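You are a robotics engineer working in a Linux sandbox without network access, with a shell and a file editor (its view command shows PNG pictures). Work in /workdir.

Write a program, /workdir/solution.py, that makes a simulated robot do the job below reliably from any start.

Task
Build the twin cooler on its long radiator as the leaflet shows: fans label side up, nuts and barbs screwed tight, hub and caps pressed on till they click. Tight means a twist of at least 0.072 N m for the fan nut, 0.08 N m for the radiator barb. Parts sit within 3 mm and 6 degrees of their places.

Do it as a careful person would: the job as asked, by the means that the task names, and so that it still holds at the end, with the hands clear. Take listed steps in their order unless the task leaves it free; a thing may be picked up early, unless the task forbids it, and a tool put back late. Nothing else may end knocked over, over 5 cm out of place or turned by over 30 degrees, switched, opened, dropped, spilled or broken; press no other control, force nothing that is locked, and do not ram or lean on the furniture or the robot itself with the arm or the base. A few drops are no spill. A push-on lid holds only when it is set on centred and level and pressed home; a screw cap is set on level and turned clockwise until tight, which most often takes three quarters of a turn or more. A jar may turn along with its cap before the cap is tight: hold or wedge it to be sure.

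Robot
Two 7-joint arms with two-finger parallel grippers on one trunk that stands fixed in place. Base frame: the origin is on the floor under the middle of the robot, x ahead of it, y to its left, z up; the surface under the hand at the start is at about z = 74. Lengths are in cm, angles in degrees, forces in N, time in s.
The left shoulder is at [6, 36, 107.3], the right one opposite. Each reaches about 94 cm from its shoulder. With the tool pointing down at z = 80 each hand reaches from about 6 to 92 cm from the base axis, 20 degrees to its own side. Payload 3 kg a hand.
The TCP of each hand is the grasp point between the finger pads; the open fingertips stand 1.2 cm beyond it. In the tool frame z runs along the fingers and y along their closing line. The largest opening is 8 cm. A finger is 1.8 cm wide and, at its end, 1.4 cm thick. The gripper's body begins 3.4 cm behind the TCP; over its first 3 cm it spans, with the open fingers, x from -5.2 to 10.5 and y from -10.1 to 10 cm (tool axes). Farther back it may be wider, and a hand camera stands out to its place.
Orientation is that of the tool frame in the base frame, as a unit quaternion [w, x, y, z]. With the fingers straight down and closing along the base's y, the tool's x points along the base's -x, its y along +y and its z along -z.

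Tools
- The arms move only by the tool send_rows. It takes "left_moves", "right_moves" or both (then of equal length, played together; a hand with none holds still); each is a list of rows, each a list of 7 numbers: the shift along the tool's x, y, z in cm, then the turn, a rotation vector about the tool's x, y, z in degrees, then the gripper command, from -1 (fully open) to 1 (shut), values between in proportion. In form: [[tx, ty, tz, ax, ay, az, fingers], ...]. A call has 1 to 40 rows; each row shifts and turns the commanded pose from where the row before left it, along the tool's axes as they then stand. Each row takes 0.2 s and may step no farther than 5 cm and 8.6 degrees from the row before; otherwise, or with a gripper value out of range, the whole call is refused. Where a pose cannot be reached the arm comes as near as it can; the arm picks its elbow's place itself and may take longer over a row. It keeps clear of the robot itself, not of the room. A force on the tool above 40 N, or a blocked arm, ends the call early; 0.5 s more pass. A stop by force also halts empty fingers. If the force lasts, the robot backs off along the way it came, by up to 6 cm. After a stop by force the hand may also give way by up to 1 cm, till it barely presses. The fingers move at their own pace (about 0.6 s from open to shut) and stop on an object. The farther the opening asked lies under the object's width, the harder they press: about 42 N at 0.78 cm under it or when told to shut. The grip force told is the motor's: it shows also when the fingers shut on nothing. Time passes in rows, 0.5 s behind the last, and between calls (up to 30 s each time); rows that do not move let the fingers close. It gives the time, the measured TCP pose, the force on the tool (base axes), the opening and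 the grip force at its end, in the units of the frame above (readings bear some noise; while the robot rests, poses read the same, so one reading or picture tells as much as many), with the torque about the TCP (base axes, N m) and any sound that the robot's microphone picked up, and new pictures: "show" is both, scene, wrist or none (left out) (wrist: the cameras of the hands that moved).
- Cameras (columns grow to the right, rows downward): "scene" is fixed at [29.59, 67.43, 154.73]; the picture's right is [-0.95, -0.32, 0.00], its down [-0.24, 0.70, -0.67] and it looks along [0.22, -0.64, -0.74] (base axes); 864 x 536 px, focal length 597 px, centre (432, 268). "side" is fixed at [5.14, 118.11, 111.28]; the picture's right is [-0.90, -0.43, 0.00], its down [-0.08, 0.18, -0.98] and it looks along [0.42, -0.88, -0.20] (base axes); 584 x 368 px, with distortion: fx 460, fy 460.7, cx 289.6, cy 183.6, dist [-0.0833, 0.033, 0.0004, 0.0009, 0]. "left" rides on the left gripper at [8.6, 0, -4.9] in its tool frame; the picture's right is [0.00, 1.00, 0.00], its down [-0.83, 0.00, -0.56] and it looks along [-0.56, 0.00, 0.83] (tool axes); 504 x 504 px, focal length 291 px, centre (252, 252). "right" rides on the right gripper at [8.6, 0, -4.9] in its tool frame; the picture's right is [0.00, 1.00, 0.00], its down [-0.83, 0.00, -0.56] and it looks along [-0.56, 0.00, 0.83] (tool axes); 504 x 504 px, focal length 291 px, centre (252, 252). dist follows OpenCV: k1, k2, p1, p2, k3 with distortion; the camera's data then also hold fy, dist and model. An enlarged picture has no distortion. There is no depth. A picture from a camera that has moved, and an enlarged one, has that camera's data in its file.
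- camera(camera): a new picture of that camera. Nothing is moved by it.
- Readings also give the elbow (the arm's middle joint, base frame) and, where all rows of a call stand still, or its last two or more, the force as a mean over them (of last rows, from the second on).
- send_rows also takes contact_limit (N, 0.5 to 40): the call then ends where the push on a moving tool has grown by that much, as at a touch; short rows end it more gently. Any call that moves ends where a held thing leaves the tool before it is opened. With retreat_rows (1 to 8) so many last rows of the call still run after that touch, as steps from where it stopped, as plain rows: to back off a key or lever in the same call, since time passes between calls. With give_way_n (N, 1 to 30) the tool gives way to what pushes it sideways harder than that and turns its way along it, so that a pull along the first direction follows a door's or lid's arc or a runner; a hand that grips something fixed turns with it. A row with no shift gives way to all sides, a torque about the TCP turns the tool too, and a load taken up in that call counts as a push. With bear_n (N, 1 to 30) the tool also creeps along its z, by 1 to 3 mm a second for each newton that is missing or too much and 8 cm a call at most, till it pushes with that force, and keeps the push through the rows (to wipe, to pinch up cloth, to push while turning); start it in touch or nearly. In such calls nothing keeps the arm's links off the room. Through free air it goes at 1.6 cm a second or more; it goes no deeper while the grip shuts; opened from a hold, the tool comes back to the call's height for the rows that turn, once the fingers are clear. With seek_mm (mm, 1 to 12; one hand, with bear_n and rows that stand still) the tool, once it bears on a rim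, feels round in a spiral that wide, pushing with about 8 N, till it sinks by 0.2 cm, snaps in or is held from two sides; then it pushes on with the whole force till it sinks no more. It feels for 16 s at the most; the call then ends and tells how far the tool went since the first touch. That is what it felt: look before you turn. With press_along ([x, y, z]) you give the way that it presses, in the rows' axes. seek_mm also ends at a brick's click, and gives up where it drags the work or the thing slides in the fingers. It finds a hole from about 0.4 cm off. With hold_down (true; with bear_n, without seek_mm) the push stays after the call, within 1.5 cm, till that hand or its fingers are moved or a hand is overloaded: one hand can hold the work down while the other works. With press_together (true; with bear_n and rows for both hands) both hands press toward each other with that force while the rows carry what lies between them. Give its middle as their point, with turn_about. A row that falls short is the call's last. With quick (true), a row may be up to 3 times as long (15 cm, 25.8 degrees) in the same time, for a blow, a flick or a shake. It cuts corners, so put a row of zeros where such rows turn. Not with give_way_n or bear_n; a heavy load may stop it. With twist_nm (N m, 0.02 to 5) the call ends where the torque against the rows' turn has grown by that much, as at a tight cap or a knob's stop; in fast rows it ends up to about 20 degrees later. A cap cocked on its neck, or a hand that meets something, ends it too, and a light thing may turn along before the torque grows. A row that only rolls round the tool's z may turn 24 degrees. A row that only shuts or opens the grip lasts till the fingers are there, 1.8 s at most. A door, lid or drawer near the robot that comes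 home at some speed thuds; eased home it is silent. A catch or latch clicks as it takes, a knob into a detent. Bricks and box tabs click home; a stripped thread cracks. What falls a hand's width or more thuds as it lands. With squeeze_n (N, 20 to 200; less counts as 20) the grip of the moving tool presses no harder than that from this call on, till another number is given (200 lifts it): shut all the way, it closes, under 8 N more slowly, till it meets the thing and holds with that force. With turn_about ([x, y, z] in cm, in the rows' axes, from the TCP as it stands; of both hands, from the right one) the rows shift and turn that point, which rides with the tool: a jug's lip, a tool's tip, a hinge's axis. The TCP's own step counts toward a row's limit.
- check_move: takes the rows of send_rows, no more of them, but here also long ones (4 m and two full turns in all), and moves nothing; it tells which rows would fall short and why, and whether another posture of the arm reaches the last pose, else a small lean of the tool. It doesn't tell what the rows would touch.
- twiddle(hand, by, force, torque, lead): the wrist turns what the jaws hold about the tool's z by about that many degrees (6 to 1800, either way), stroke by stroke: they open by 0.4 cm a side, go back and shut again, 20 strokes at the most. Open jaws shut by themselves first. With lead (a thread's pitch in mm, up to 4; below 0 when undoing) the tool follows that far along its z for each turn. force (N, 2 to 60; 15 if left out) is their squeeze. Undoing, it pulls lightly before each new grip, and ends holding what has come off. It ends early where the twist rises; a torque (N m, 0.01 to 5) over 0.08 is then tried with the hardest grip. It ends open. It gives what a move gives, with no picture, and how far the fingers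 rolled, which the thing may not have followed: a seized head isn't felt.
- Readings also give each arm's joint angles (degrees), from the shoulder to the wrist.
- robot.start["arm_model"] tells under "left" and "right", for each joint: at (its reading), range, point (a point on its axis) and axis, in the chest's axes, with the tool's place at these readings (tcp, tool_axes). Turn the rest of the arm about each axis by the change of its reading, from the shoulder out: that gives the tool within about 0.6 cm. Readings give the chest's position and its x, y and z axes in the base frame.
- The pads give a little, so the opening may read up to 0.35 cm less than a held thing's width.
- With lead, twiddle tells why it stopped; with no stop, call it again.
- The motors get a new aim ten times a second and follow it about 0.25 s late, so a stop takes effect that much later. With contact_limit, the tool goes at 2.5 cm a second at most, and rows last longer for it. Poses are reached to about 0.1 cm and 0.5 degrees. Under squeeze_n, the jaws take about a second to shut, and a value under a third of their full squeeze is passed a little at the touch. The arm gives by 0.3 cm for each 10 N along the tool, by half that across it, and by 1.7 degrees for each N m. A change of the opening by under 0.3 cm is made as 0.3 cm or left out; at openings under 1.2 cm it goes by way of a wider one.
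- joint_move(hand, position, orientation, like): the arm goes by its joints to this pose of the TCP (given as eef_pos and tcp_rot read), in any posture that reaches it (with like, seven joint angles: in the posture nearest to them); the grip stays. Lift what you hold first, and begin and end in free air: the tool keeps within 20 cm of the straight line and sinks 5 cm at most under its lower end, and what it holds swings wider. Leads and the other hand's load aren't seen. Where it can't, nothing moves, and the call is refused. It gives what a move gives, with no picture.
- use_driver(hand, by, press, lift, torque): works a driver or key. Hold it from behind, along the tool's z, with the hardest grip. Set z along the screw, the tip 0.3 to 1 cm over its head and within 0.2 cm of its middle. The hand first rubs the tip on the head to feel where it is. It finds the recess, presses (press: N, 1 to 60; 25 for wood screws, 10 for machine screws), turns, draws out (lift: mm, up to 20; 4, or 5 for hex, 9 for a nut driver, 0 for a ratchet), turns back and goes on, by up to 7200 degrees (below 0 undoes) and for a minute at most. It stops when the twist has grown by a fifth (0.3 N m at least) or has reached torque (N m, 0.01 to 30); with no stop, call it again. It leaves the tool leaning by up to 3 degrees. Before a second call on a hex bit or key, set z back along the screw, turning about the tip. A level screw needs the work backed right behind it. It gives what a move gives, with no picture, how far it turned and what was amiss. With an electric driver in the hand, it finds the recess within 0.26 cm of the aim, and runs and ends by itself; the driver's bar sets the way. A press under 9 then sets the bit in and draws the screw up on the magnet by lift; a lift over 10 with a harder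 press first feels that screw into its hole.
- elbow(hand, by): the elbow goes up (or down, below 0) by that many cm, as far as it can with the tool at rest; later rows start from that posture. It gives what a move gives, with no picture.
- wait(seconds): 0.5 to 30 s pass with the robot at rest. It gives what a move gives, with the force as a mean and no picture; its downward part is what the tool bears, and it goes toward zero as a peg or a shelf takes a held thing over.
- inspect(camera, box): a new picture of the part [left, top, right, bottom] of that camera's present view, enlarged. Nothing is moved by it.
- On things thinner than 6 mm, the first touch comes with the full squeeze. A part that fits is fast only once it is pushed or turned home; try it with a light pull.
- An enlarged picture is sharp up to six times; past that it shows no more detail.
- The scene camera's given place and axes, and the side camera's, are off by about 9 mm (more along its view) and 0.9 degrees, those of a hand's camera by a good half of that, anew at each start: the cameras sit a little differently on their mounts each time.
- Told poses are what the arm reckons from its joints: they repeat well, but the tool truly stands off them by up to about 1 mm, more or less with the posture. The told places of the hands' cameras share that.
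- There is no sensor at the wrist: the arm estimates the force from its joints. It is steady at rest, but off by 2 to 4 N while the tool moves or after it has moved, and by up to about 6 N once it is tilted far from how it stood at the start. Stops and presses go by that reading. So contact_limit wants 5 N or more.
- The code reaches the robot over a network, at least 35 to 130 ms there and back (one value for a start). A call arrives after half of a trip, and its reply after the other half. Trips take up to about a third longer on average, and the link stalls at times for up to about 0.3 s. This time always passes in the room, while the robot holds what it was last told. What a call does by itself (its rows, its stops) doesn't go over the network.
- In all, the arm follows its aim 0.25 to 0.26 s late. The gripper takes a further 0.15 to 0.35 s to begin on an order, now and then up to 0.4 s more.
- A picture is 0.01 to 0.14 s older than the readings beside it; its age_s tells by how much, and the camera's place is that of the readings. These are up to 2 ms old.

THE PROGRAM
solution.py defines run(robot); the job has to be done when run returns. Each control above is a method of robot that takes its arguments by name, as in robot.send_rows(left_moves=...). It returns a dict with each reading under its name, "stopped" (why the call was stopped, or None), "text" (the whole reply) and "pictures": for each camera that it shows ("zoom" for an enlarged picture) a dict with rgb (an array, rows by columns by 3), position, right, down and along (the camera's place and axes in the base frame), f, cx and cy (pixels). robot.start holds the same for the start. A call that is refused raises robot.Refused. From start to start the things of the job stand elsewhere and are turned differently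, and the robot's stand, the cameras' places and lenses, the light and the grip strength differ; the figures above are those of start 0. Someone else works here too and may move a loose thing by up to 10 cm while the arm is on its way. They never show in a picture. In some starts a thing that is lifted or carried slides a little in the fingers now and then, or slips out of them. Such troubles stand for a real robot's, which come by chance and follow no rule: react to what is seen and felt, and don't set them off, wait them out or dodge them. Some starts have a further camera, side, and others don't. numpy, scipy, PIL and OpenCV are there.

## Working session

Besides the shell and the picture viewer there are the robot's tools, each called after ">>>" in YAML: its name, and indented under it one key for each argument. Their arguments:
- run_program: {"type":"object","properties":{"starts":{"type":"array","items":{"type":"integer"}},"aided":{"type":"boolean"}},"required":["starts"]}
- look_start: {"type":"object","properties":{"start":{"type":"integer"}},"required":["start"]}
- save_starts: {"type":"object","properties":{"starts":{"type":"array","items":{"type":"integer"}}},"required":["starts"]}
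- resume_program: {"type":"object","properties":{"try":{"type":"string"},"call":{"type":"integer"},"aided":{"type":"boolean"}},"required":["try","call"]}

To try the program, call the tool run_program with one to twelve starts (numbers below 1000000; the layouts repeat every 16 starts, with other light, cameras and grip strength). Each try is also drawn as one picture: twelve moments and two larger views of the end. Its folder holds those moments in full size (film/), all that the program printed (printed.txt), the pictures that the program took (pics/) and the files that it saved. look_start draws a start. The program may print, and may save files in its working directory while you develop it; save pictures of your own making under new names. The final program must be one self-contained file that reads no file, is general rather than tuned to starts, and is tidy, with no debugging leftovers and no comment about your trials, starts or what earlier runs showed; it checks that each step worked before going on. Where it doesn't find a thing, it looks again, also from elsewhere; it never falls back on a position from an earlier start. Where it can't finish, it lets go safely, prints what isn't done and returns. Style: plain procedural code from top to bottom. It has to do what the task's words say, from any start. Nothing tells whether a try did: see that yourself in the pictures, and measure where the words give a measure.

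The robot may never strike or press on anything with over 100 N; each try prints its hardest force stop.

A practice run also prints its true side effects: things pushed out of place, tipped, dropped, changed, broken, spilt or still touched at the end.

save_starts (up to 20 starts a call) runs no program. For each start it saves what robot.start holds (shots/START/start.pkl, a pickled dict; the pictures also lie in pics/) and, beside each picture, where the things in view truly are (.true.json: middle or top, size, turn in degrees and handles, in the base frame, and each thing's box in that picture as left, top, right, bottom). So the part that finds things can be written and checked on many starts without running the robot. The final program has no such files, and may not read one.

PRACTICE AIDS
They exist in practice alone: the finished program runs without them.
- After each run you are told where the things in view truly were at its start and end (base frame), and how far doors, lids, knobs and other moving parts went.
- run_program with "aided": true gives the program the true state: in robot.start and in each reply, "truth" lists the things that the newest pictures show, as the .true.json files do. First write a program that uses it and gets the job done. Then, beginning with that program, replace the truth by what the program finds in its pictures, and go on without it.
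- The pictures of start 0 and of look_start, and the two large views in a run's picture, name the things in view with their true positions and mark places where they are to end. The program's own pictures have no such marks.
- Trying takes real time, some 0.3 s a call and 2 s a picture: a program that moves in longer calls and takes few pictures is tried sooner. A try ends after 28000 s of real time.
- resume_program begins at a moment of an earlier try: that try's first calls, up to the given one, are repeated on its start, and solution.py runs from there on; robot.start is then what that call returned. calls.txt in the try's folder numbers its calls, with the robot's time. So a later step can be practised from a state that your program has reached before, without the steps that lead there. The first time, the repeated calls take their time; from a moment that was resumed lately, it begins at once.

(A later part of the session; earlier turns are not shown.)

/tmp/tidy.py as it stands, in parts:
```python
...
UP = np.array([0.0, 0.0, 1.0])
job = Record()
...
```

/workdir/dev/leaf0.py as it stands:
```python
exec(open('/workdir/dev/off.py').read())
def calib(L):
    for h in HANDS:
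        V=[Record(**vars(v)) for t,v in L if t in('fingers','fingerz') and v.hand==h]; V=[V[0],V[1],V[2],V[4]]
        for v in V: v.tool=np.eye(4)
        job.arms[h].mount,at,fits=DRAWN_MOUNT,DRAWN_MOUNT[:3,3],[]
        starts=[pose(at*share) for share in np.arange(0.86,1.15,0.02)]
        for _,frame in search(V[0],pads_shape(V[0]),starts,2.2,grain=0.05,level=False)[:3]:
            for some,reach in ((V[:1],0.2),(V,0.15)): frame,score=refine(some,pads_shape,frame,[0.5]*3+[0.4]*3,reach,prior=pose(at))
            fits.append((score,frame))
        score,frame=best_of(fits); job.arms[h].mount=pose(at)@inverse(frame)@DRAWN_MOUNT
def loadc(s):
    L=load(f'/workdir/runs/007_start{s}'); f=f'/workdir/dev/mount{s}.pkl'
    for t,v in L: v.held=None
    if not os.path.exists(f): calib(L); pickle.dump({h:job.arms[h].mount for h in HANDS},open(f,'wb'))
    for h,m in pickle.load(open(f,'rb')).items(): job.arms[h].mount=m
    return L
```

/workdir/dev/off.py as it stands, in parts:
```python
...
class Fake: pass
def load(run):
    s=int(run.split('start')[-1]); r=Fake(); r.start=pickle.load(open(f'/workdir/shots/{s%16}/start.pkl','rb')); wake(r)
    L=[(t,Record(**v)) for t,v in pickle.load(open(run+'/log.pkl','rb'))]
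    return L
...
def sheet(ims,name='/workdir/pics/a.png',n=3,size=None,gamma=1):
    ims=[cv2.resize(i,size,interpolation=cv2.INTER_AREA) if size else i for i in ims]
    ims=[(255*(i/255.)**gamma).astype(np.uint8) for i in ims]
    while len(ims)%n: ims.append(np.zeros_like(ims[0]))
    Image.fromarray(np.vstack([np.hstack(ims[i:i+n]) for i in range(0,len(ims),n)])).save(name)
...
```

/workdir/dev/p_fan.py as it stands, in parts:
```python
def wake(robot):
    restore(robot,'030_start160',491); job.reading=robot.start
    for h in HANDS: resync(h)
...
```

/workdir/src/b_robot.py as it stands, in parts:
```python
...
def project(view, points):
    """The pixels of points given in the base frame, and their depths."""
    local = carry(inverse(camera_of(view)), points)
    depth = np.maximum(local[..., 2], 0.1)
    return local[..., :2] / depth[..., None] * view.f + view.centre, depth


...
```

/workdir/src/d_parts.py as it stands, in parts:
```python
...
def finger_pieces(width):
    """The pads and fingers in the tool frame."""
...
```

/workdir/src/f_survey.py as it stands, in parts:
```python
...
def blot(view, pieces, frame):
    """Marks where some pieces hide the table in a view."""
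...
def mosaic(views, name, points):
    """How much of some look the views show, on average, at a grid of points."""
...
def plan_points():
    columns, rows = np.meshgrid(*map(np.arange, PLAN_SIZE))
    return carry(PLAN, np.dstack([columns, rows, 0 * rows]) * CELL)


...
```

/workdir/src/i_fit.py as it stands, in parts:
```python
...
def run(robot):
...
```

>>> run_program:
  starts: [176,177,178,179,180,181,182,183,184,185,187,191]
  aided: true

```text
start 176: the program ran to its end; ended at 40 s after 54 calls; force stops 0; side effects: none; picture: runs/037_start176/film.png
truly, at the start (base frame, cm): long radiator middle [65.5, -8.8, 77.7], turned 85.0 degrees; fan shroud middle [44.3, 0.3, 74.5], turned -93.0 degrees; radiator fan middle [60.9, 17.4, 75.2], turned -116.0 degrees; finger guard middle [42.8, 14.4, 74.7], turned -90.0 degrees; fan shroud middle [44.7, -13.7, 74.5], turned -91.0 degrees; radiator fan middle [60.3, -33.3, 75.2], turned -90.0 degrees; finger guard middle [45.0, -31.9, 74.7], turned -85.0 degrees; radiator barb middle [76.8, -45.9, 75.0], turned -64.0 degrees; radiator barb middle [40.3, -49.4, 75.0], turned 165.0 degrees; fan hub middle [76.3, 35.1, 74.8], turned 88.0 degrees; fan nut middle [37.5, 24.7, 74.8], turned -51.0 degrees; fan nut middle [36.0, 34.3, 74.8], turned -175.0 degrees; fan nut middle [53.4, 33.7, 74.8], turned 62.0 degrees; fan nut middle [35.0, 2.3, 74.8], turned 173.0 degrees; stud cap middle [41.5, -41.0, 74.6], turned 123.0 degrees; stud cap middle [47.0, -50.3, 74.6], turned -30.0 degrees
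truly, at the end (base frame, cm): long radiator middle [65.5, -8.8, 77.7], turned 85.0 degrees; fan shroud middle [44.3, 0.3, 74.5], turned -93.0 degrees; radiator fan middle [60.9, 17.4, 75.2], turned -116.0 degrees; finger guard middle [42.8, 14.4, 74.7], turned -90.0 degrees; fan shroud middle [44.7, -13.7, 74.5], turned -91.0 degrees; radiator fan middle [60.3, -33.3, 75.2], turned -90.0 degrees; finger guard middle [45.0, -31.9, 74.7], turned -85.0 degrees; radiator barb middle [76.8, -45.9, 75.0], turned -64.0 degrees; radiator barb middle [40.3, -49.4, 75.0], turned 165.0 degrees; fan hub middle [76.3, 35.1, 74.8], turned 88.0 degrees; fan nut middle [37.5, 24.7, 74.8], turned -51.0 degrees; fan nut middle [36.0, 34.3, 74.8], turned -175.0 degrees; fan nut middle [53.4, 33.7, 74.8], turned 62.0 degrees; fan nut middle [35.0, 2.3, 74.8], turned 173.0 degrees; stud cap middle [41.5, -41.0, 74.6], turned 123.0 degrees; stud cap middle [47.0, -50.3, 74.6], turned -30.0 degrees
DEV LIMIT 54 0.84 0.84 bar2:0.1 hub1:0.1 shr2:0.2 fan2:0.2 gua2:0.2 nut4:0.2 cap4:0.2

start 177: the program ran to its end; ended at 42 s after 56 calls; force stops 0; side effects: none; picture: runs/037_start177/film.png
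truly, at the start (base frame, cm): long radiator middle [65.4, -13.6, 77.7], turned -91.0 degrees; fan shroud middle [45.1, -7.0, 74.5], turned 93.0 degrees; radiator fan middle [66.2, 12.1, 75.2], turned -90.0 degrees; finger guard middle [50.0, 9.3, 74.7], turned -91.0 degrees; fan shroud middle [50.7, -21.5, 74.5], turned -83.0 degrees; radiator fan middle [64.9, -38.7, 75.2], turned -94.0 degrees; finger guard middle [49.8, -36.8, 74.7], turned -95.0 degrees; radiator barb middle [63.2, -58.0, 75.0], turned -82.0 degrees; radiator barb middle [54.0, -58.2, 75.0], turned -35.0 degrees; fan hub middle [88.1, 19.2, 74.8], turned 16.0 degrees; fan nut middle [65.0, 29.5, 74.8], turned -113.0 degrees; fan nut middle [41.3, 18.9, 74.8], turned -179.0 degrees; fan nut middle [47.7, 28.4, 74.8], turned -170.0 degrees; fan nut middle [75.3, 14.2, 74.8], turned 104.0 degrees; stud cap middle [39.9, -30.6, 74.6], turned 180.0 degrees; stud cap middle [54.8, -53.2, 74.6], turned 169.0 degrees
truly, at the end (base frame, cm): long radiator middle [65.4, -13.6, 77.7], turned -91.0 degrees; fan shroud middle [45.1, -7.0, 74.5], turned 93.0 degrees; radiator fan middle [66.2, 12.1, 75.2], turned -90.0 degrees; finger guard middle [50.0, 9.3, 74.7], turned -91.0 degrees; fan shroud middle [50.7, -21.5, 74.5], turned -83.0 degrees; radiator fan middle [64.9, -38.7, 75.2], turned -94.0 degrees; finger guard middle [49.8, -36.8, 74.7], turned -95.0 degrees; radiator barb middle [63.2, -58.0, 75.0], turned -82.0 degrees; radiator barb middle [54.0, -58.2, 75.0], turned -35.0 degrees; fan hub middle [88.1, 19.2, 74.8], turned 16.0 degrees; fan nut middle [65.0, 29.5, 74.8], turned -113.0 degrees; fan nut middle [41.3, 18.9, 74.8], turned -179.0 degrees; fan nut middle [47.7, 28.4, 74.8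], turned -170.0 degrees; fan nut middle [75.3, 14.2, 74.8], turned 104.0 degrees; stud cap middle [39.9, -30.6, 74.6], turned 180.0 degrees; stud cap middle [54.8, -53.2, 74.6], turned 169.0 degrees
DEV LIMIT 56 0.92 0.85 bar2:0.1 hub1:0.1 shr2:0.2 fan2:0.1 gua2:0.2 nut4:0.3 cap4:0.1

start 178: the program ran to its end; ended at 40 s after 56 calls; force stops 0; side effects: none; picture: runs/037_start178/film.png
truly, at the start (base frame, cm): long radiator middle [49.5, -3.5, 77.7], turned -90.0 degrees; fan shroud middle [33.5, 2.7, 74.5], turned -119.0 degrees; radiator fan middle [52.1, 20.9, 75.2], turned 25.0 degrees; finger guard middle [34.7, 22.2, 74.7], turned -92.0 degrees; fan shroud middle [34.2, -23.7, 74.5], turned -90.0 degrees; radiator fan middle [67.7, -41.2, 75.2], turned 175.0 degrees; finger guard middle [49.0, -26.7, 74.7], turned -180.0 degrees; radiator barb middle [39.8, -34.8, 75.0], turned 170.0 degrees; radiator barb middle [53.9, -49.4, 75.0], turned -168.0 degrees; fan hub middle [50.1, 32.8, 75.2], turned -30.0 degrees; fan nut middle [43.6, 33.9, 75.2], turned 150.0 degrees; fan nut middle [28.9, 35.5, 74.8], turned 46.0 degrees; fan nut middle [63.0, 28.7, 74.8], turned 133.0 degrees; fan nut middle [68.3, 21.3, 74.8], turned -163.0 degrees; stud cap middle [34.7, -35.4, 74.6], turned 68.0 degrees; stud cap middle [60.0, -29.6, 74.6], turned -177.0 degrees
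truly, at the end (base frame, cm): long radiator middle [49.5, -3.5, 77.7], turned -90.0 degrees; fan shroud middle [33.5, 2.7, 74.5], turned -119.0 degrees; radiator fan middle [52.1, 20.9, 75.2], turned 25.0 degrees; finger guard middle [34.7, 22.2, 74.7], turned -92.0 degrees; fan shroud middle [34.2, -23.7, 74.5], turned -90.0 degrees; radiator fan middle [67.7, -41.2, 75.2], turned 175.0 degrees; finger guard middle [49.0, -26.7, 74.7], turned -180.0 degrees; radiator barb middle [39.8, -34.8, 75.0], turned 170.0 degrees; radiator barb middle [53.9, -49.4, 75.0], turned -168.0 degrees; fan hub middle [50.1, 32.8, 75.2], turned -30.0 degrees; fan nut middle [43.6, 33.9, 75.2], turned 150.0 degrees; fan nut middle [28.9, 35.5, 74.8], turned 46.0 degrees; fan nut middle [63.0, 28.7, 74.8], turned 133.0 degrees; fan nut middle [68.3, 21.3, 74.8], turned -163.0 degrees; stud cap middle [34.7, -35.4, 74.6], turned 68.0 degrees; stud cap middle [60.0, -29.6, 74.6], turned -177.0 degrees
DEV LIMIT 56 0.87 0.9 bar2:0.5 hub1:0.1 shr2:0.1 fan2:0.2 gua2:0.1 nut4:0.4 cap4:0.1

start 179: the program ran to its end; ended at 40 s after 56 calls; force stops 0; side effects: none; picture: runs/037_start179/film.png
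truly, at the start (base frame, cm): long radiator middle [54.4, -2.8, 77.7], turned -97.0 degrees; fan shroud middle [37.5, 3.2, 74.5], turned -93.0 degrees; radiator fan middle [55.2, 22.0, 75.2], turned -95.0 degrees; finger guard middle [36.5, 21.4, 74.7], turned -63.0 degrees; fan shroud middle [36.9, -11.1, 74.5], turned -87.0 degrees; radiator fan middle [56.4, -26.8, 75.2], turned -179.0 degrees; finger guard middle [37.1, -28.0, 74.7], turned 32.0 degrees; radiator barb middle [55.7, -47.4, 75.0], turned 6.0 degrees; radiator barb middle [68.3, -43.4, 75.0], turned 85.0 degrees; fan hub middle [47.9, 39.0, 74.8], turned 99.0 degrees; fan nut middle [70.6, 18.5, 74.8], turned -6.0 degrees; fan nut middle [70.1, 25.6, 74.8], turned -179.0 degrees; fan nut middle [59.0, 32.9, 75.2], turned -83.0 degrees; fan nut middle [55.2, 39.4, 74.8], turned -138.0 degrees; stud cap middle [39.6, -39.4, 75.0], turned 12.0 degrees; stud cap middle [39.6, -46.7, 74.6], turned 33.0 degrees
truly, at the end (base frame, cm): long radiator middle [54.4, -2.8, 77.7], turned -97.0 degrees; fan shroud middle [37.5, 3.2, 74.5], turned -93.0 degrees; radiator fan middle [55.2, 22.0, 75.2], turned -95.0 degrees; finger guard middle [36.5, 21.4, 74.7], turned -63.0 degrees; fan shroud middle [36.9, -11.1, 74.5], turned -87.0 degrees; radiator fan middle [56.4, -26.8, 75.2], turned -179.0 degrees; finger guard middle [37.1, -28.0, 74.7], turned 32.0 degrees; radiator barb middle [55.7, -47.4, 75.0], turned 6.0 degrees; radiator barb middle [68.3, -43.4, 75.0], turned 85.0 degrees; fan hub middle [47.9, 39.0, 74.8], turned 99.0 degrees; fan nut middle [70.6, 18.5, 74.8], turned -6.0 degrees; fan nut middle [70.1, 25.6, 74.8], turned -179.0 degrees; fan nut middle [59.0, 32.9, 75.2], turned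 -83.0 degrees; fan nut middle [55.2, 39.4, 74.8], turned -138.0 degrees; stud cap middle [39.6, -39.4, 75.0], turned 12.0 degrees; stud cap middle [39.6, -46.7, 74.6], turned 33.0 degrees
DEV LIMIT the radiator was not found

start 180: the program ran to its end; ended at 40 s after 55 calls; force stops 0; side effects: none; picture: runs/037_start180/film.png
truly, at the start (base frame, cm): long radiator middle [64.9, -8.5, 77.7], turned -90.0 degrees; fan shroud middle [49.4, -2.0, 74.5], turned -82.0 degrees; radiator fan middle [63.8, 17.8, 75.2], turned -84.0 degrees; finger guard middle [47.7, 15.0, 74.7], turned -3.0 degrees; fan shroud middle [51.3, -16.6, 74.5], turned -90.0 degrees; radiator fan middle [72.4, -33.7, 75.2], turned -178.0 degrees; finger guard middle [56.6, -33.2, 74.7], turned -81.0 degrees; radiator barb middle [88.5, -42.5, 75.0], turned 132.0 degrees; radiator barb middle [82.1, -41.1, 75.0], turned 162.0 degrees; fan hub middle [67.7, 33.2, 74.8], turned -85.0 degrees; fan nut middle [58.4, 32.8, 74.8], turned 14.0 degrees; fan nut middle [53.0, 23.8, 74.8], turned 9.0 degrees; fan nut middle [75.7, 29.0, 74.8], turned -1.0 degrees; fan nut middle [75.9, 8.2, 74.8], turned -151.0 degrees; stud cap middle [66.0, -49.4, 74.6], turned -65.0 degrees; stud cap middle [75.3, -17.8, 74.6], turned 109.0 degrees
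truly, at the end (base frame, cm): long radiator middle [64.9, -8.5, 77.7], turned -90.0 degrees; fan shroud middle [49.4, -2.0, 74.5], turned -82.0 degrees; radiator fan middle [63.8, 17.8, 75.2], turned -84.0 degrees; finger guard middle [47.7, 15.0, 74.7], turned -3.0 degrees; fan shroud middle [51.3, -16.6, 74.5], turned -90.0 degrees; radiator fan middle [72.4, -33.7, 75.2], turned -178.0 degrees; finger guard middle [56.6, -33.2, 74.7], turned -81.0 degrees; radiator barb middle [88.5, -42.5, 75.0], turned 132.0 degrees; radiator barb middle [82.1, -41.1, 75.0], turned 162.0 degrees; fan hub middle [67.7, 33.2, 74.8], turned -85.0 degrees; fan nut middle [58.4, 32.8, 74.8], turned 14.0 degrees; fan nut middle [53.0, 23.8, 74.8], turned 9.0 degrees; fan nut middle [75.7, 29.0, 74.8], turned -1.0 degrees; fan nut middle [75.9, 8.2, 74.8], turned -151.0 degrees; stud cap middle [66.0, -49.4, 74.6], turned -65.0 degrees; stud cap middle [75.3, -17.8, 74.6], turned 109.0 degrees
DEV LIMIT 55 0.9 0.87 bar2:0.1 hub1:0.1 shr2:0.2 fan2:0.1 gua2:0.2 nut4:0.2 cap4:0.3

start 181: the program ran to its end; ended at 40 s after 56 calls; force stops 0; side effects: none; picture: runs/037_start181/film.png
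truly, at the start (base frame, cm): long radiator middle [57.6, -14.2, 77.7], turned -92.0 degrees; fan shroud middle [40.6, -4.9, 74.5], turned -83.0 degrees; radiator fan middle [53.2, 12.4, 75.2], turned -84.0 degrees; finger guard middle [36.8, 13.8, 74.7], turned 10.0 degrees; fan shroud middle [39.8, -24.6, 74.5], turned 86.0 degrees; radiator fan middle [60.3, -39.5, 75.2], turned -49.0 degrees; finger guard middle [38.3, -39.3, 74.7], turned -82.0 degrees; radiator barb middle [81.1, -45.0, 75.0], turned -80.0 degrees; radiator barb middle [69.3, -57.8, 75.0], turned -71.0 degrees; fan hub middle [76.8, 13.7, 74.8], turned -133.0 degrees; fan nut middle [30.7, -6.9, 74.8], turned -7.0 degrees; fan nut middle [63.6, 11.2, 74.8], turned -140.0 degrees; fan nut middle [75.6, 6.4, 74.8], turned 146.0 degrees; fan nut middle [39.7, 30.1, 74.8], turned 9.0 degrees; stud cap middle [68.7, -50.5, 74.6], turned 64.0 degrees; stud cap middle [50.1, -58.8, 74.6], turned 81.0 degrees
truly, at the end (base frame, cm): long radiator middle [57.6, -14.2, 77.7], turned -92.0 degrees; fan shroud middle [40.6, -4.9, 74.5], turned -83.0 degrees; radiator fan middle [53.2, 12.4, 75.2], turned -84.0 degrees; finger guard middle [36.8, 13.8, 74.7], turned 10.0 degrees; fan shroud middle [39.8, -24.6, 74.5], turned 86.0 degrees; radiator fan middle [60.3, -39.5, 75.2], turned -49.0 degrees; finger guard middle [38.3, -39.3, 74.7], turned -82.0 degrees; radiator barb middle [81.1, -45.0, 75.0], turned -80.0 degrees; radiator barb middle [69.3, -57.8, 75.0], turned -71.0 degrees; fan hub middle [76.8, 13.7, 74.8], turned -133.0 degrees; fan nut middle [30.7, -6.9, 74.8], turned -7.0 degrees; fan nut middle [63.6, 11.2, 74.8], turned -140.0 degrees; fan nut middle [75.6, 6.4, 74.8], turned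 146.0 degrees; fan nut middle [39.7, 30.1, 74.8], turned 9.0 degrees; stud cap middle [68.7, -50.5, 74.6], turned 64.0 degrees; stud cap middle [50.1, -58.8, 74.6], turned 81.0 degrees
DEV LIMIT 56 0.9 0.85 bar2:0.8 hub1:0.0 shr2:0.1 fan2:0.2 gua2:0.1 nut4:0.2 cap4:0.2

start 182: the program ran to its end; ended at 39 s after 55 calls; force stops 0; side effects: none; picture: runs/037_start182/film.png
truly, at the start (base frame, cm): long radiator middle [52.0, -4.5, 77.7], turned -90.0 degrees; fan shroud middle [37.2, 4.0, 74.5], turned -93.0 degrees; radiator fan middle [51.3, 19.5, 75.2], turned -90.0 degrees; finger guard middle [32.0, 19.2, 74.7], turned -3.0 degrees; fan shroud middle [33.5, -12.6, 74.5], turned -131.0 degrees; radiator fan middle [48.1, -29.0, 75.2], turned -89.0 degrees; finger guard middle [32.3, -29.5, 74.7], turned -180.0 degrees; radiator barb middle [68.7, -36.2, 75.0], turned -11.0 degrees; radiator barb middle [62.4, -26.8, 75.0], turned 117.0 degrees; fan hub middle [62.2, 14.1, 74.8], turned -171.0 degrees; fan nut middle [29.3, 35.9, 74.8], turned -99.0 degrees; fan nut middle [33.9, 29.6, 74.8], turned 174.0 degrees; fan nut middle [44.3, 42.7, 74.8], turned -57.0 degrees; fan nut middle [51.3, 38.9, 74.8], turned 59.0 degrees; stud cap middle [59.3, -48.4, 74.6], turned 81.0 degrees; stud cap middle [37.0, -48.0, 74.6], turned 13.0 degrees
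truly, at the end (base frame, cm): long radiator middle [52.0, -4.5, 77.7], turned -90.0 degrees; fan shroud middle [37.2, 4.0, 74.5], turned -93.0 degrees; radiator fan middle [51.3, 19.5, 75.2], turned -90.0 degrees; finger guard middle [32.0, 19.2, 74.7], turned -3.0 degrees; fan shroud middle [33.5, -12.6, 74.5], turned -131.0 degrees; radiator fan middle [48.1, -29.0, 75.2], turned -89.0 degrees; finger guard middle [32.3, -29.5, 74.7], turned -180.0 degrees; radiator barb middle [68.7, -36.2, 75.0], turned -11.0 degrees; radiator barb middle [62.4, -26.8, 75.0], turned 117.0 degrees; fan hub middle [62.2, 14.1, 74.8], turned -171.0 degrees; fan nut middle [29.3, 35.9, 74.8], turned -99.0 degrees; fan nut middle [33.9, 29.6, 74.8], turned 174.0 degrees; fan nut middle [44.3, 42.7, 74.8], turned -57.0 degrees; fan nut middle [51.3, 38.9, 74.8], turned 59.0 degrees; stud cap middle [59.3, -48.4, 74.6], turned 81.0 degrees; stud cap middle [37.0, -48.0, 74.6], turned 13.0 degrees
DEV LIMIT 55 0.87 0.88 bar2:0.2 hub1:0.2 shr2:0.2 fan2:0.2 gua2:0.2 nut4:0.4 cap4:0.1

start 183: the program ran to its end; ended at 45 s after 56 calls; force stops 0; side effects: none; picture: runs/037_start183/film.png
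truly, at the start (base frame, cm): long radiator middle [65.6, -20.6, 77.7], turned -90.0 degrees; fan shroud middle [48.3, -11.3, 74.5], turned -92.0 degrees; radiator fan middle [69.7, 3.3, 75.2], turned 171.0 degrees; finger guard middle [47.2, 4.0, 74.7], turned -6.0 degrees; fan shroud middle [47.6, -25.5, 74.5], turned -90.0 degrees; radiator fan middle [88.7, -56.0, 75.2], turned 109.0 degrees; finger guard middle [50.4, -45.1, 74.7], turned -113.0 degrees; radiator barb middle [48.7, -63.7, 75.0], turned -127.0 degrees; radiator barb middle [43.6, -58.9, 75.0], turned 159.0 degrees; fan hub middle [89.2, 15.7, 74.8], turned -172.0 degrees; fan nut middle [57.6, 18.8, 75.2], turned 82.0 degrees; fan nut middle [77.1, 24.2, 74.8], turned 152.0 degrees; fan nut middle [77.4, 13.0, 74.8], turned -121.0 degrees; fan nut middle [50.8, 23.4, 74.8], turned -134.0 degrees; stud cap middle [53.9, -60.1, 74.6], turned -15.0 degrees; stud cap middle [77.2, -31.1, 74.6], turned -159.0 degrees
truly, at the end (base frame, cm): long radiator middle [65.6, -20.6, 77.7], turned -90.0 degrees; fan shroud middle [48.3, -11.3, 74.5], turned -92.0 degrees; radiator fan middle [69.7, 3.3, 75.2], turned 171.0 degrees; finger guard middle [47.2, 4.0, 74.7], turned -6.0 degrees; fan shroud middle [47.6, -25.5, 74.5], turned -90.0 degrees; radiator fan middle [88.7, -56.0, 75.2], turned 109.0 degrees; finger guard middle [50.4, -45.1, 74.7], turned -113.0 degrees; radiator barb middle [48.7, -63.7, 75.0], turned -127.0 degrees; radiator barb middle [43.6, -58.9, 75.0], turned 159.0 degrees; fan hub middle [89.2, 15.7, 74.8], turned -172.0 degrees; fan nut middle [57.6, 18.8, 75.2], turned 82.0 degrees; fan nut middle [77.1, 24.2, 74.8], turned 152.0 degrees; fan nut middle [77.4, 13.0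, 74.8], turned -121.0 degrees; fan nut middle [50.8, 23.4, 74.8], turned -134.0 degrees; stud cap middle [53.9, -60.1, 74.6], turned -15.0 degrees; stud cap middle [77.2, -31.1, 74.6], turned -159.0 degrees
DEV LIMIT 56 0.87 0.84 bar2:1.2 hub1:0.2 shr2:0.3 fan2:0.3 gua2:0.3 nut4:0.3 cap4:0.4

start 184: the program ran to its end; ended at 41 s after 56 calls; force stops 0; side effects: none; picture: runs/037_start184/film.png
truly, at the start (base frame, cm): long radiator middle [54.5, -18.5, 77.7], turned -90.0 degrees; fan shroud middle [37.9, -10.0, 74.5], turned 74.0 degrees; radiator fan middle [58.1, 5.2, 75.2], turned 88.0 degrees; finger guard middle [37.4, 7.3, 74.7], turned -97.0 degrees; fan shroud middle [39.1, -26.6, 74.5], turned -96.0 degrees; radiator fan middle [57.8, -42.8, 75.2], turned -21.0 degrees; finger guard middle [41.3, -43.0, 74.7], turned -94.0 degrees; radiator barb middle [31.8, -59.0, 75.0], turned -29.0 degrees; radiator barb middle [52.9, -61.3, 75.0], turned 154.0 degrees; fan hub middle [63.8, 21.6, 75.0], turned 90.0 degrees; fan nut middle [70.8, 13.9, 74.8], turned -19.0 degrees; fan nut middle [52.9, 16.9, 75.2], turned -152.0 degrees; fan nut middle [33.9, 15.9, 74.8], turned -80.0 degrees; fan nut middle [55.5, 24.0, 74.8], turned -50.0 degrees; stud cap middle [51.9, -51.6, 74.6], turned 39.0 degrees; stud cap middle [43.0, -62.7, 74.6], turned -46.0 degrees
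truly, at the end (base frame, cm): long radiator middle [54.5, -18.5, 77.7], turned -90.0 degrees; fan shroud middle [37.9, -10.0, 74.5], turned 74.0 degrees; radiator fan middle [58.1, 5.2, 75.2], turned 88.0 degrees; finger guard middle [37.4, 7.3, 74.7], turned -97.0 degrees; fan shroud middle [39.1, -26.6, 74.5], turned -96.0 degrees; radiator fan middle [57.8, -42.8, 75.2], turned -21.0 degrees; finger guard middle [41.3, -43.0, 74.7], turned -94.0 degrees; radiator barb middle [31.8, -59.0, 75.0], turned -29.0 degrees; radiator barb middle [52.9, -61.3, 75.0], turned 154.0 degrees; fan hub middle [63.8, 21.6, 75.0], turned 90.0 degrees; fan nut middle [70.8, 13.9, 74.8], turned -19.0 degrees; fan nut middle [52.9, 16.9, 75.2], turned -152.0 degrees; fan nut middle [33.9, 15.9, 74.8], turned -80.0 degrees; fan nut middle [55.5, 24.0, 74.8], turned -50.0 degrees; stud cap middle [51.9, -51.6, 74.6], turned 39.0 degrees; stud cap middle [43.0, -62.7, 74.6], turned -46.0 degrees
DEV LIMIT 56 0.87 0.82 bar2:0.8 hub1:0.1 shr2:0.3 fan2:0.3 gua2:0.2 nut4:0.1 cap4:0.3

start 185: the program ran to its end; ended at 40 s after 56 calls; force stops 0; side effects: none; picture: runs/037_start185/film.png
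truly, at the start (base frame, cm): long radiator middle [70.6, -3.2, 77.7], turned 84.0 degrees; fan shroud middle [49.8, 4.0, 74.5], turned -92.0 degrees; radiator fan middle [69.6, 21.5, 75.2], turned -18.0 degrees; finger guard middle [48.0, 18.5, 74.7], turned -92.0 degrees; fan shroud middle [49.6, -11.8, 74.5], turned -19.0 degrees; radiator fan middle [88.0, -33.9, 75.2], turned -103.0 degrees; finger guard middle [48.0, -29.7, 74.7], turned 29.0 degrees; radiator barb middle [66.4, -23.3, 75.0], turned -139.0 degrees; radiator barb middle [55.5, -48.0, 75.0], turned -26.0 degrees; fan hub middle [76.0, 39.4, 74.8], turned 95.0 degrees; fan nut middle [51.9, 27.7, 74.8], turned -114.0 degrees; fan nut middle [67.6, 38.5, 74.8], turned 102.0 degrees; fan nut middle [59.1, 11.1, 74.8], turned -140.0 degrees; fan nut middle [59.4, 28.1, 74.8], turned 161.0 degrees; stud cap middle [76.3, -48.9, 74.6], turned 179.0 degrees; stud cap middle [81.5, -22.0, 74.6], turned -78.0 degrees
truly, at the end (base frame, cm): long radiator middle [70.6, -3.2, 77.7], turned 84.0 degrees; fan shroud middle [49.8, 4.0, 74.5], turned -92.0 degrees; radiator fan middle [69.6, 21.5, 75.2], turned -18.0 degrees; finger guard middle [48.0, 18.5, 74.7], turned -92.0 degrees; fan shroud middle [49.6, -11.8, 74.5], turned -19.0 degrees; radiator fan middle [88.0, -33.9, 75.2], turned -103.0 degrees; finger guard middle [48.0, -29.7, 74.7], turned 29.0 degrees; radiator barb middle [66.4, -23.3, 75.0], turned -139.0 degrees; radiator barb middle [55.5, -48.0, 75.0], turned -26.0 degrees; fan hub middle [76.0, 39.4, 74.8], turned 95.0 degrees; fan nut middle [51.9, 27.7, 74.8], turned -114.0 degrees; fan nut middle [67.6, 38.5, 74.8], turned 102.0 degrees; fan nut middle [59.1, 11.1, 74.8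], turned -140.0 degrees; fan nut middle [59.4, 28.1, 74.8], turned 161.0 degrees; stud cap middle [76.3, -48.9, 74.6], turned 179.0 degrees; stud cap middle [81.5, -22.0, 74.6], turned -78.0 degrees
DEV LIMIT 56 0.86 0.91 bar2:0.1 hub1:0.1 shr2:0.1 fan2:0.1 gua2:0.1 nut4:0.1 cap4:0.1

start 187: the program ran to its end; ended at 49 s after 61 calls; force stops 0; side effects: none; picture: runs/037_start187/film.png
truly, at the start (base frame, cm): long radiator middle [64.6, -2.4, 77.7], turned -93.0 degrees; fan shroud middle [48.8, 6.2, 74.5], turned 5.0 degrees; radiator fan middle [64.1, 21.7, 75.2], turned -83.0 degrees; finger guard middle [48.2, 21.5, 74.7], turned -79.0 degrees; fan shroud middle [49.8, -11.5, 74.5], turned -86.0 degrees; radiator fan middle [67.1, -27.7, 75.2], turned -86.0 degrees; finger guard middle [50.8, -28.3, 74.7], turned 159.0 degrees; radiator barb middle [56.6, -40.3, 75.4], turned -147.0 degrees; radiator barb middle [81.3, -40.7, 75.0], turned 28.0 degrees; fan hub middle [77.0, 13.3, 74.8], turned 3.0 degrees; fan nut middle [44.1, 32.1, 74.8], turned 93.0 degrees; fan nut middle [74.3, 20.3, 74.8], turned -179.0 degrees; fan nut middle [72.8, 38.4, 74.8], turned 15.0 degrees; fan nut middle [75.6, 27.6, 74.8], turned -150.0 degrees; stud cap middle [60.7, -50.0, 74.6], turned -58.0 degrees; stud cap middle [52.2, -40.6, 75.0], turned 94.0 degrees
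truly, at the end (base frame, cm): long radiator middle [64.6, -2.4, 77.7], turned -93.0 degrees; fan shroud middle [48.8, 6.2, 74.5], turned 5.0 degrees; radiator fan middle [64.1, 21.7, 75.2], turned -83.0 degrees; finger guard middle [48.2, 21.5, 74.7], turned -79.0 degrees; fan shroud middle [49.8, -11.5, 74.5], turned -86.0 degrees; radiator fan middle [67.1, -27.7, 75.2], turned -86.0 degrees; finger guard middle [50.8, -28.3, 74.7], turned 159.0 degrees; radiator barb middle [56.6, -40.3, 75.4], turned -147.0 degrees; radiator barb middle [81.3, -40.7, 75.0], turned 28.0 degrees; fan hub middle [77.0, 13.3, 74.8], turned 3.0 degrees; fan nut middle [44.1, 32.1, 74.8], turned 93.0 degrees; fan nut middle [74.3, 20.3, 74.8], turned -179.0 degrees; fan nut middle [72.8, 38.4, 74.8], turned 15.0 degrees; fan nut middle [75.6, 27.6, 74.8], turned -150.0 degrees; stud cap middle [60.7, -50.0, 74.6], turned -58.0 degrees; stud cap middle [52.2, -40.6, 75.0], turned 94.0 degrees
DEV LIMIT 61 0.87 0.84 bar2:0.3 hub1:0.1 shr2:0.1 fan2:0.1 gua2:0.1 nut4:0.2 cap4:0.1

start 191: the program ran to its end; ended at 43 s after 57 calls; force stops 0; side effects: none; picture: runs/037_start191/film.png
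truly, at the start (base frame, cm): long radiator middle [54.2, -4.4, 77.7], turned -85.0 degrees; fan shroud middle [33.5, 4.5, 74.5], turned -93.0 degrees; radiator fan middle [49.5, 22.7, 75.2], turned 153.0 degrees; finger guard middle [32.0, 20.4, 74.7], turned -60.0 degrees; fan shroud middle [36.1, -11.2, 74.5], turned 176.0 degrees; radiator fan middle [61.7, -30.7, 75.2], turned -21.0 degrees; finger guard middle [37.1, -26.6, 74.7], turned -98.0 degrees; radiator barb middle [26.7, -38.6, 75.0], turned 142.0 degrees; radiator barb middle [72.9, -40.0, 75.0], turned 21.0 degrees; fan hub middle [64.8, 30.1, 74.8], turned -88.0 degrees; fan nut middle [34.5, 36.9, 74.8], turned -154.0 degrees; fan nut middle [62.1, 17.4, 74.8], turned 45.0 degrees; fan nut middle [60.8, 21.7, 74.8], turned -30.0 degrees; fan nut middle [28.4, 36.7, 74.8], turned -105.0 degrees; stud cap middle [38.8, -36.7, 74.6], turned 114.0 degrees; stud cap middle [34.4, -45.7, 74.6], turned 57.0 degrees
truly, at the end (base frame, cm): long radiator middle [54.2, -4.4, 77.7], turned -85.0 degrees; fan shroud middle [33.5, 4.5, 74.5], turned -93.0 degrees; radiator fan middle [49.5, 22.7, 75.2], turned 153.0 degrees; finger guard middle [32.0, 20.4, 74.7], turned -60.0 degrees; fan shroud middle [36.1, -11.2, 74.5], turned 176.0 degrees; radiator fan middle [61.7, -30.7, 75.2], turned -21.0 degrees; finger guard middle [37.1, -26.6, 74.7], turned -98.0 degrees; radiator barb middle [26.7, -38.6, 75.0], turned 142.0 degrees; radiator barb middle [72.9, -40.0, 75.0], turned 21.0 degrees; fan hub middle [64.8, 30.1, 74.8], turned -88.0 degrees; fan nut middle [34.5, 36.9, 74.8], turned -154.0 degrees; fan nut middle [62.1, 17.4, 74.8], turned 45.0 degrees; fan nut middle [60.8, 21.7, 74.8],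 turned -30.0 degrees; fan nut middle [28.4, 36.7, 74.8], turned -105.0 degrees; stud cap middle [38.8, -36.7, 74.6], turned 114.0 degrees; stud cap middle [34.4, -45.7, 74.6], turned 57.0 degrees
DEV LIMIT 57 0.87 0.85 bar2:0.4 hub1:0.1 shr2:0.4 fan2:0.3 gua2:0.3 nut4:0.2 cap4:0.4
```

```bash
cd /workdir; cat runs/037_start179/log.txt; cat dev/sv.py; cat dev/off.py; ls runs/037_start179
```

```text
[14] mount left 0.816 [ 0.332  0.316 -0.034 -0.214  0.005  0.184] [0.027 0.01  0.015]
[41] mount right 0.881 [ 0.208 -0.329  0.385 -0.292 -0.018 -0.318] [-0.048 -0.025  0.007]
[56] radiator fits []
DEV LIMIT the radiator was not found
exec(open('/workdir/dev/leaf0.py').read())
N={'radiator barb':'barb','fan hub':'hub','fan shroud':'shroud','radiator fan':'fan','finger guard':'guard','fan nut':'nut','stud cap':'cap'}
def old_views(s):
    L=loadc(s); R=[v for t,v in L if t=='rad']; ahead=[R[3],R[9]]+[job.arms[h].lens for h in HANDS]
    views=[v for t,v in L if t=='quad']
    for v in views+ahead: blot(v,finger_pieces(v.opening),v.tool)
    job.parts=[]; job.mistakes=[]
    return views,ahead
def compare(s):
    T=truth(s); bad=[]
    for t in T:
        if t['name'] in N:
            P=[p for p in job.parts if p.kind.name==N[t['name']]]
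            d=min([length(middle_of(p.kind,p.frame)[:2]-t['centre'][:2]) for p in P],default=99)
            if d>0.35: bad.append((N[t['name']],t['centre'],round(d,2)))
        else: print('  rad err',carry(job.radiator,(0.6,0,0))[:2]-t['centre'][:2],round(wrap(bearing(job.radiator[:3,0])-t['yaw']),2))
    print('  found',len(job.parts),'bad',bad)
"""offline helpers"""
import sys, glob, pickle, json, numpy as np, cv2, time
from PIL import Image
np.set_printoptions(precision=2, suppress=True, linewidth=170)
exec(''.join(open(f).read() for f in sorted(glob.glob('/workdir/src/*.py'))))
class Fake: pass
def load(run):
    s=int(run.split('start')[-1]); r=Fake(); r.start=pickle.load(open(f'/workdir/shots/{s%16}/start.pkl','rb')); wake(r)
    L=[(t,Record(**v)) for t,v in pickle.load(open(run+'/log.pkl','rb'))]
    return L
def truth(s):
    T={}
    for c in ('scene','left','right','side'):
        for t in json.load(open(f'/workdir/shots/{s%16}/pics/000_{c}.true.json'))['things']: T[(t['name'],*t['centre'])]=t
    return list(T.values())
def sheet(ims,name='/workdir/pics/a.png',n=3,size=None,gamma=1):
    ims=[cv2.resize(i,size,interpolation=cv2.INTER_AREA) if size else i for i in ims]
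    ims=[(255*(i/255.)**gamma).astype(np.uint8) for i in ims]
    while len(ims)%n: ims.append(np.zeros_like(ims[0]))
    Image.fromarray(np.vstack([np.hstack(ims[i:i+n]) for i in range(0,len(ims),n)])).save(name)
def load_old(run):
    s=int(run.split('start')[-1]); r=Fake(); r.start=pickle.load(open(f'/workdir/shots/{s%16}/start.pkl','rb')); wake(r)
    out=[]
    for e in pickle.load(open(run+'/log.pkl','rb')):
        v=view_from(e['h'],e['pic']); v.opening=e['width']; out.append((e['tag'],v))
    return out
def draw(view,form,frame,screens=(),im=None,col=(0,255,0),gamma=0.7,scale=1,spacing=4):
    if im is None:
        im=(255*(view.rgb/255.)**gamma).astype(np.uint8)
        if scale!=1: im=cv2.resize(im,None,fx=scale,fy=scale,interpolation=cv2.INTER_CUBIC)
    e=outline(view,form(view) if callable(form) else form,frame,screens,spacing=spacing)
    for p,n,s in zip(e.pixels,e.normals,e.signs):
        q=(p+0.5)*scale-0.5
        cv2.circle(im,tuple(np.round(q*16).astype(int).tolist()),12,col if s==0 else ((255,0,0) if s>0 else (0,160,255)),-1,cv2.LINE_AA,4)
    return im
def rect(view,frame,xs,ys,z,res=40,gamma=0.6,grid=1):
    X,Y=np.meshgrid(np.arange(xs[0],xs[1],1/res)+.5/res,np.arange(ys[1],ys[0],-1/res)-.5/res)
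    px,_=project(view,carry(frame,np.dstack([X,Y,np.full_like(X,z)])))
    im=cv2.remap(view.rgb,px.astype(np.float32),None,cv2.INTER_CUBIC); im=(255*(im/255.)**gamma).astype(np.uint8)
    if grid:
        for x in np.arange(np.ceil(xs[0]/grid)*grid,xs[1],grid):
            for y in np.arange(np.ceil(ys[0]/grid)*grid,ys[1],grid):
                cv2.drawMarker(im,(int((x-xs[0])*res),int((ys[1]-y)*res)),(0,255,0) if abs(x*y)>1e-6 else (255,0,255),cv2.MARKER_CROSS,5,1)
    return im
exec(open('/workdir/dev/x_common.py').read())
def pic(run,n):
    f=glob.glob(f'/workdir/runs/{run}*/pics/{n:03d}_*.json')[0]; j=json.load(open(f)); j['rgb']=np.array(Image.open(f[:-4]+'png').convert('RGB')); return j
calls.txt
film
film.png
log.txt
pics
printed.txt
solution.py
survey_0056.pkl
```

```bash
cd /workdir; cat > dev/svl.py <<'E'
exec(open('/workdir/dev/off.py').read())
def survey_of(run):
    s=int(run.split('start')[-1]); r=Fake(); r.start=pickle.load(open(f'/workdir/shots/{s%16}/start.pkl','rb')); wake(r)
    V,A,M=pickle.load(open(sorted(glob.glob(f'/workdir/runs/{run}/survey_*.pkl'))[0],'rb'))
    for h in M: job.arms[h].mount=M[h]
    un=lambda L:[Record(**{**v,'rgb':cv2.imdecode(v['rgb'],1),'held':None}) for v in L]
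    V,A=un(V),un(A)
    for v in V+A: blot(v,finger_pieces(v.opening),v.tool)
    return V,A
E
python3 - <<'E'
exec(open('/workdir/dev/svl.py').read())
V,A=survey_of('037_start179')
P=plan_points()+2.2*UP
b=mosaic(V,'black',P)
tot=0;w=1e-3
for v in V:
    px=project(v,P)[0].astype(np.float32); tot=tot+cv2.remap(v.rgb.astype(np.float32)*v.free[...,None],px,None,1); w=w+cv2.remap(v.free,px,None,1)
sheet([(tot/w[...,None]).astype(np.uint8),np.dstack([b*255]*3).astype(np.uint8),np.dstack([(b>0.5)*255]*3).astype(np.uint8)])
E
```

```text
(no output)
```

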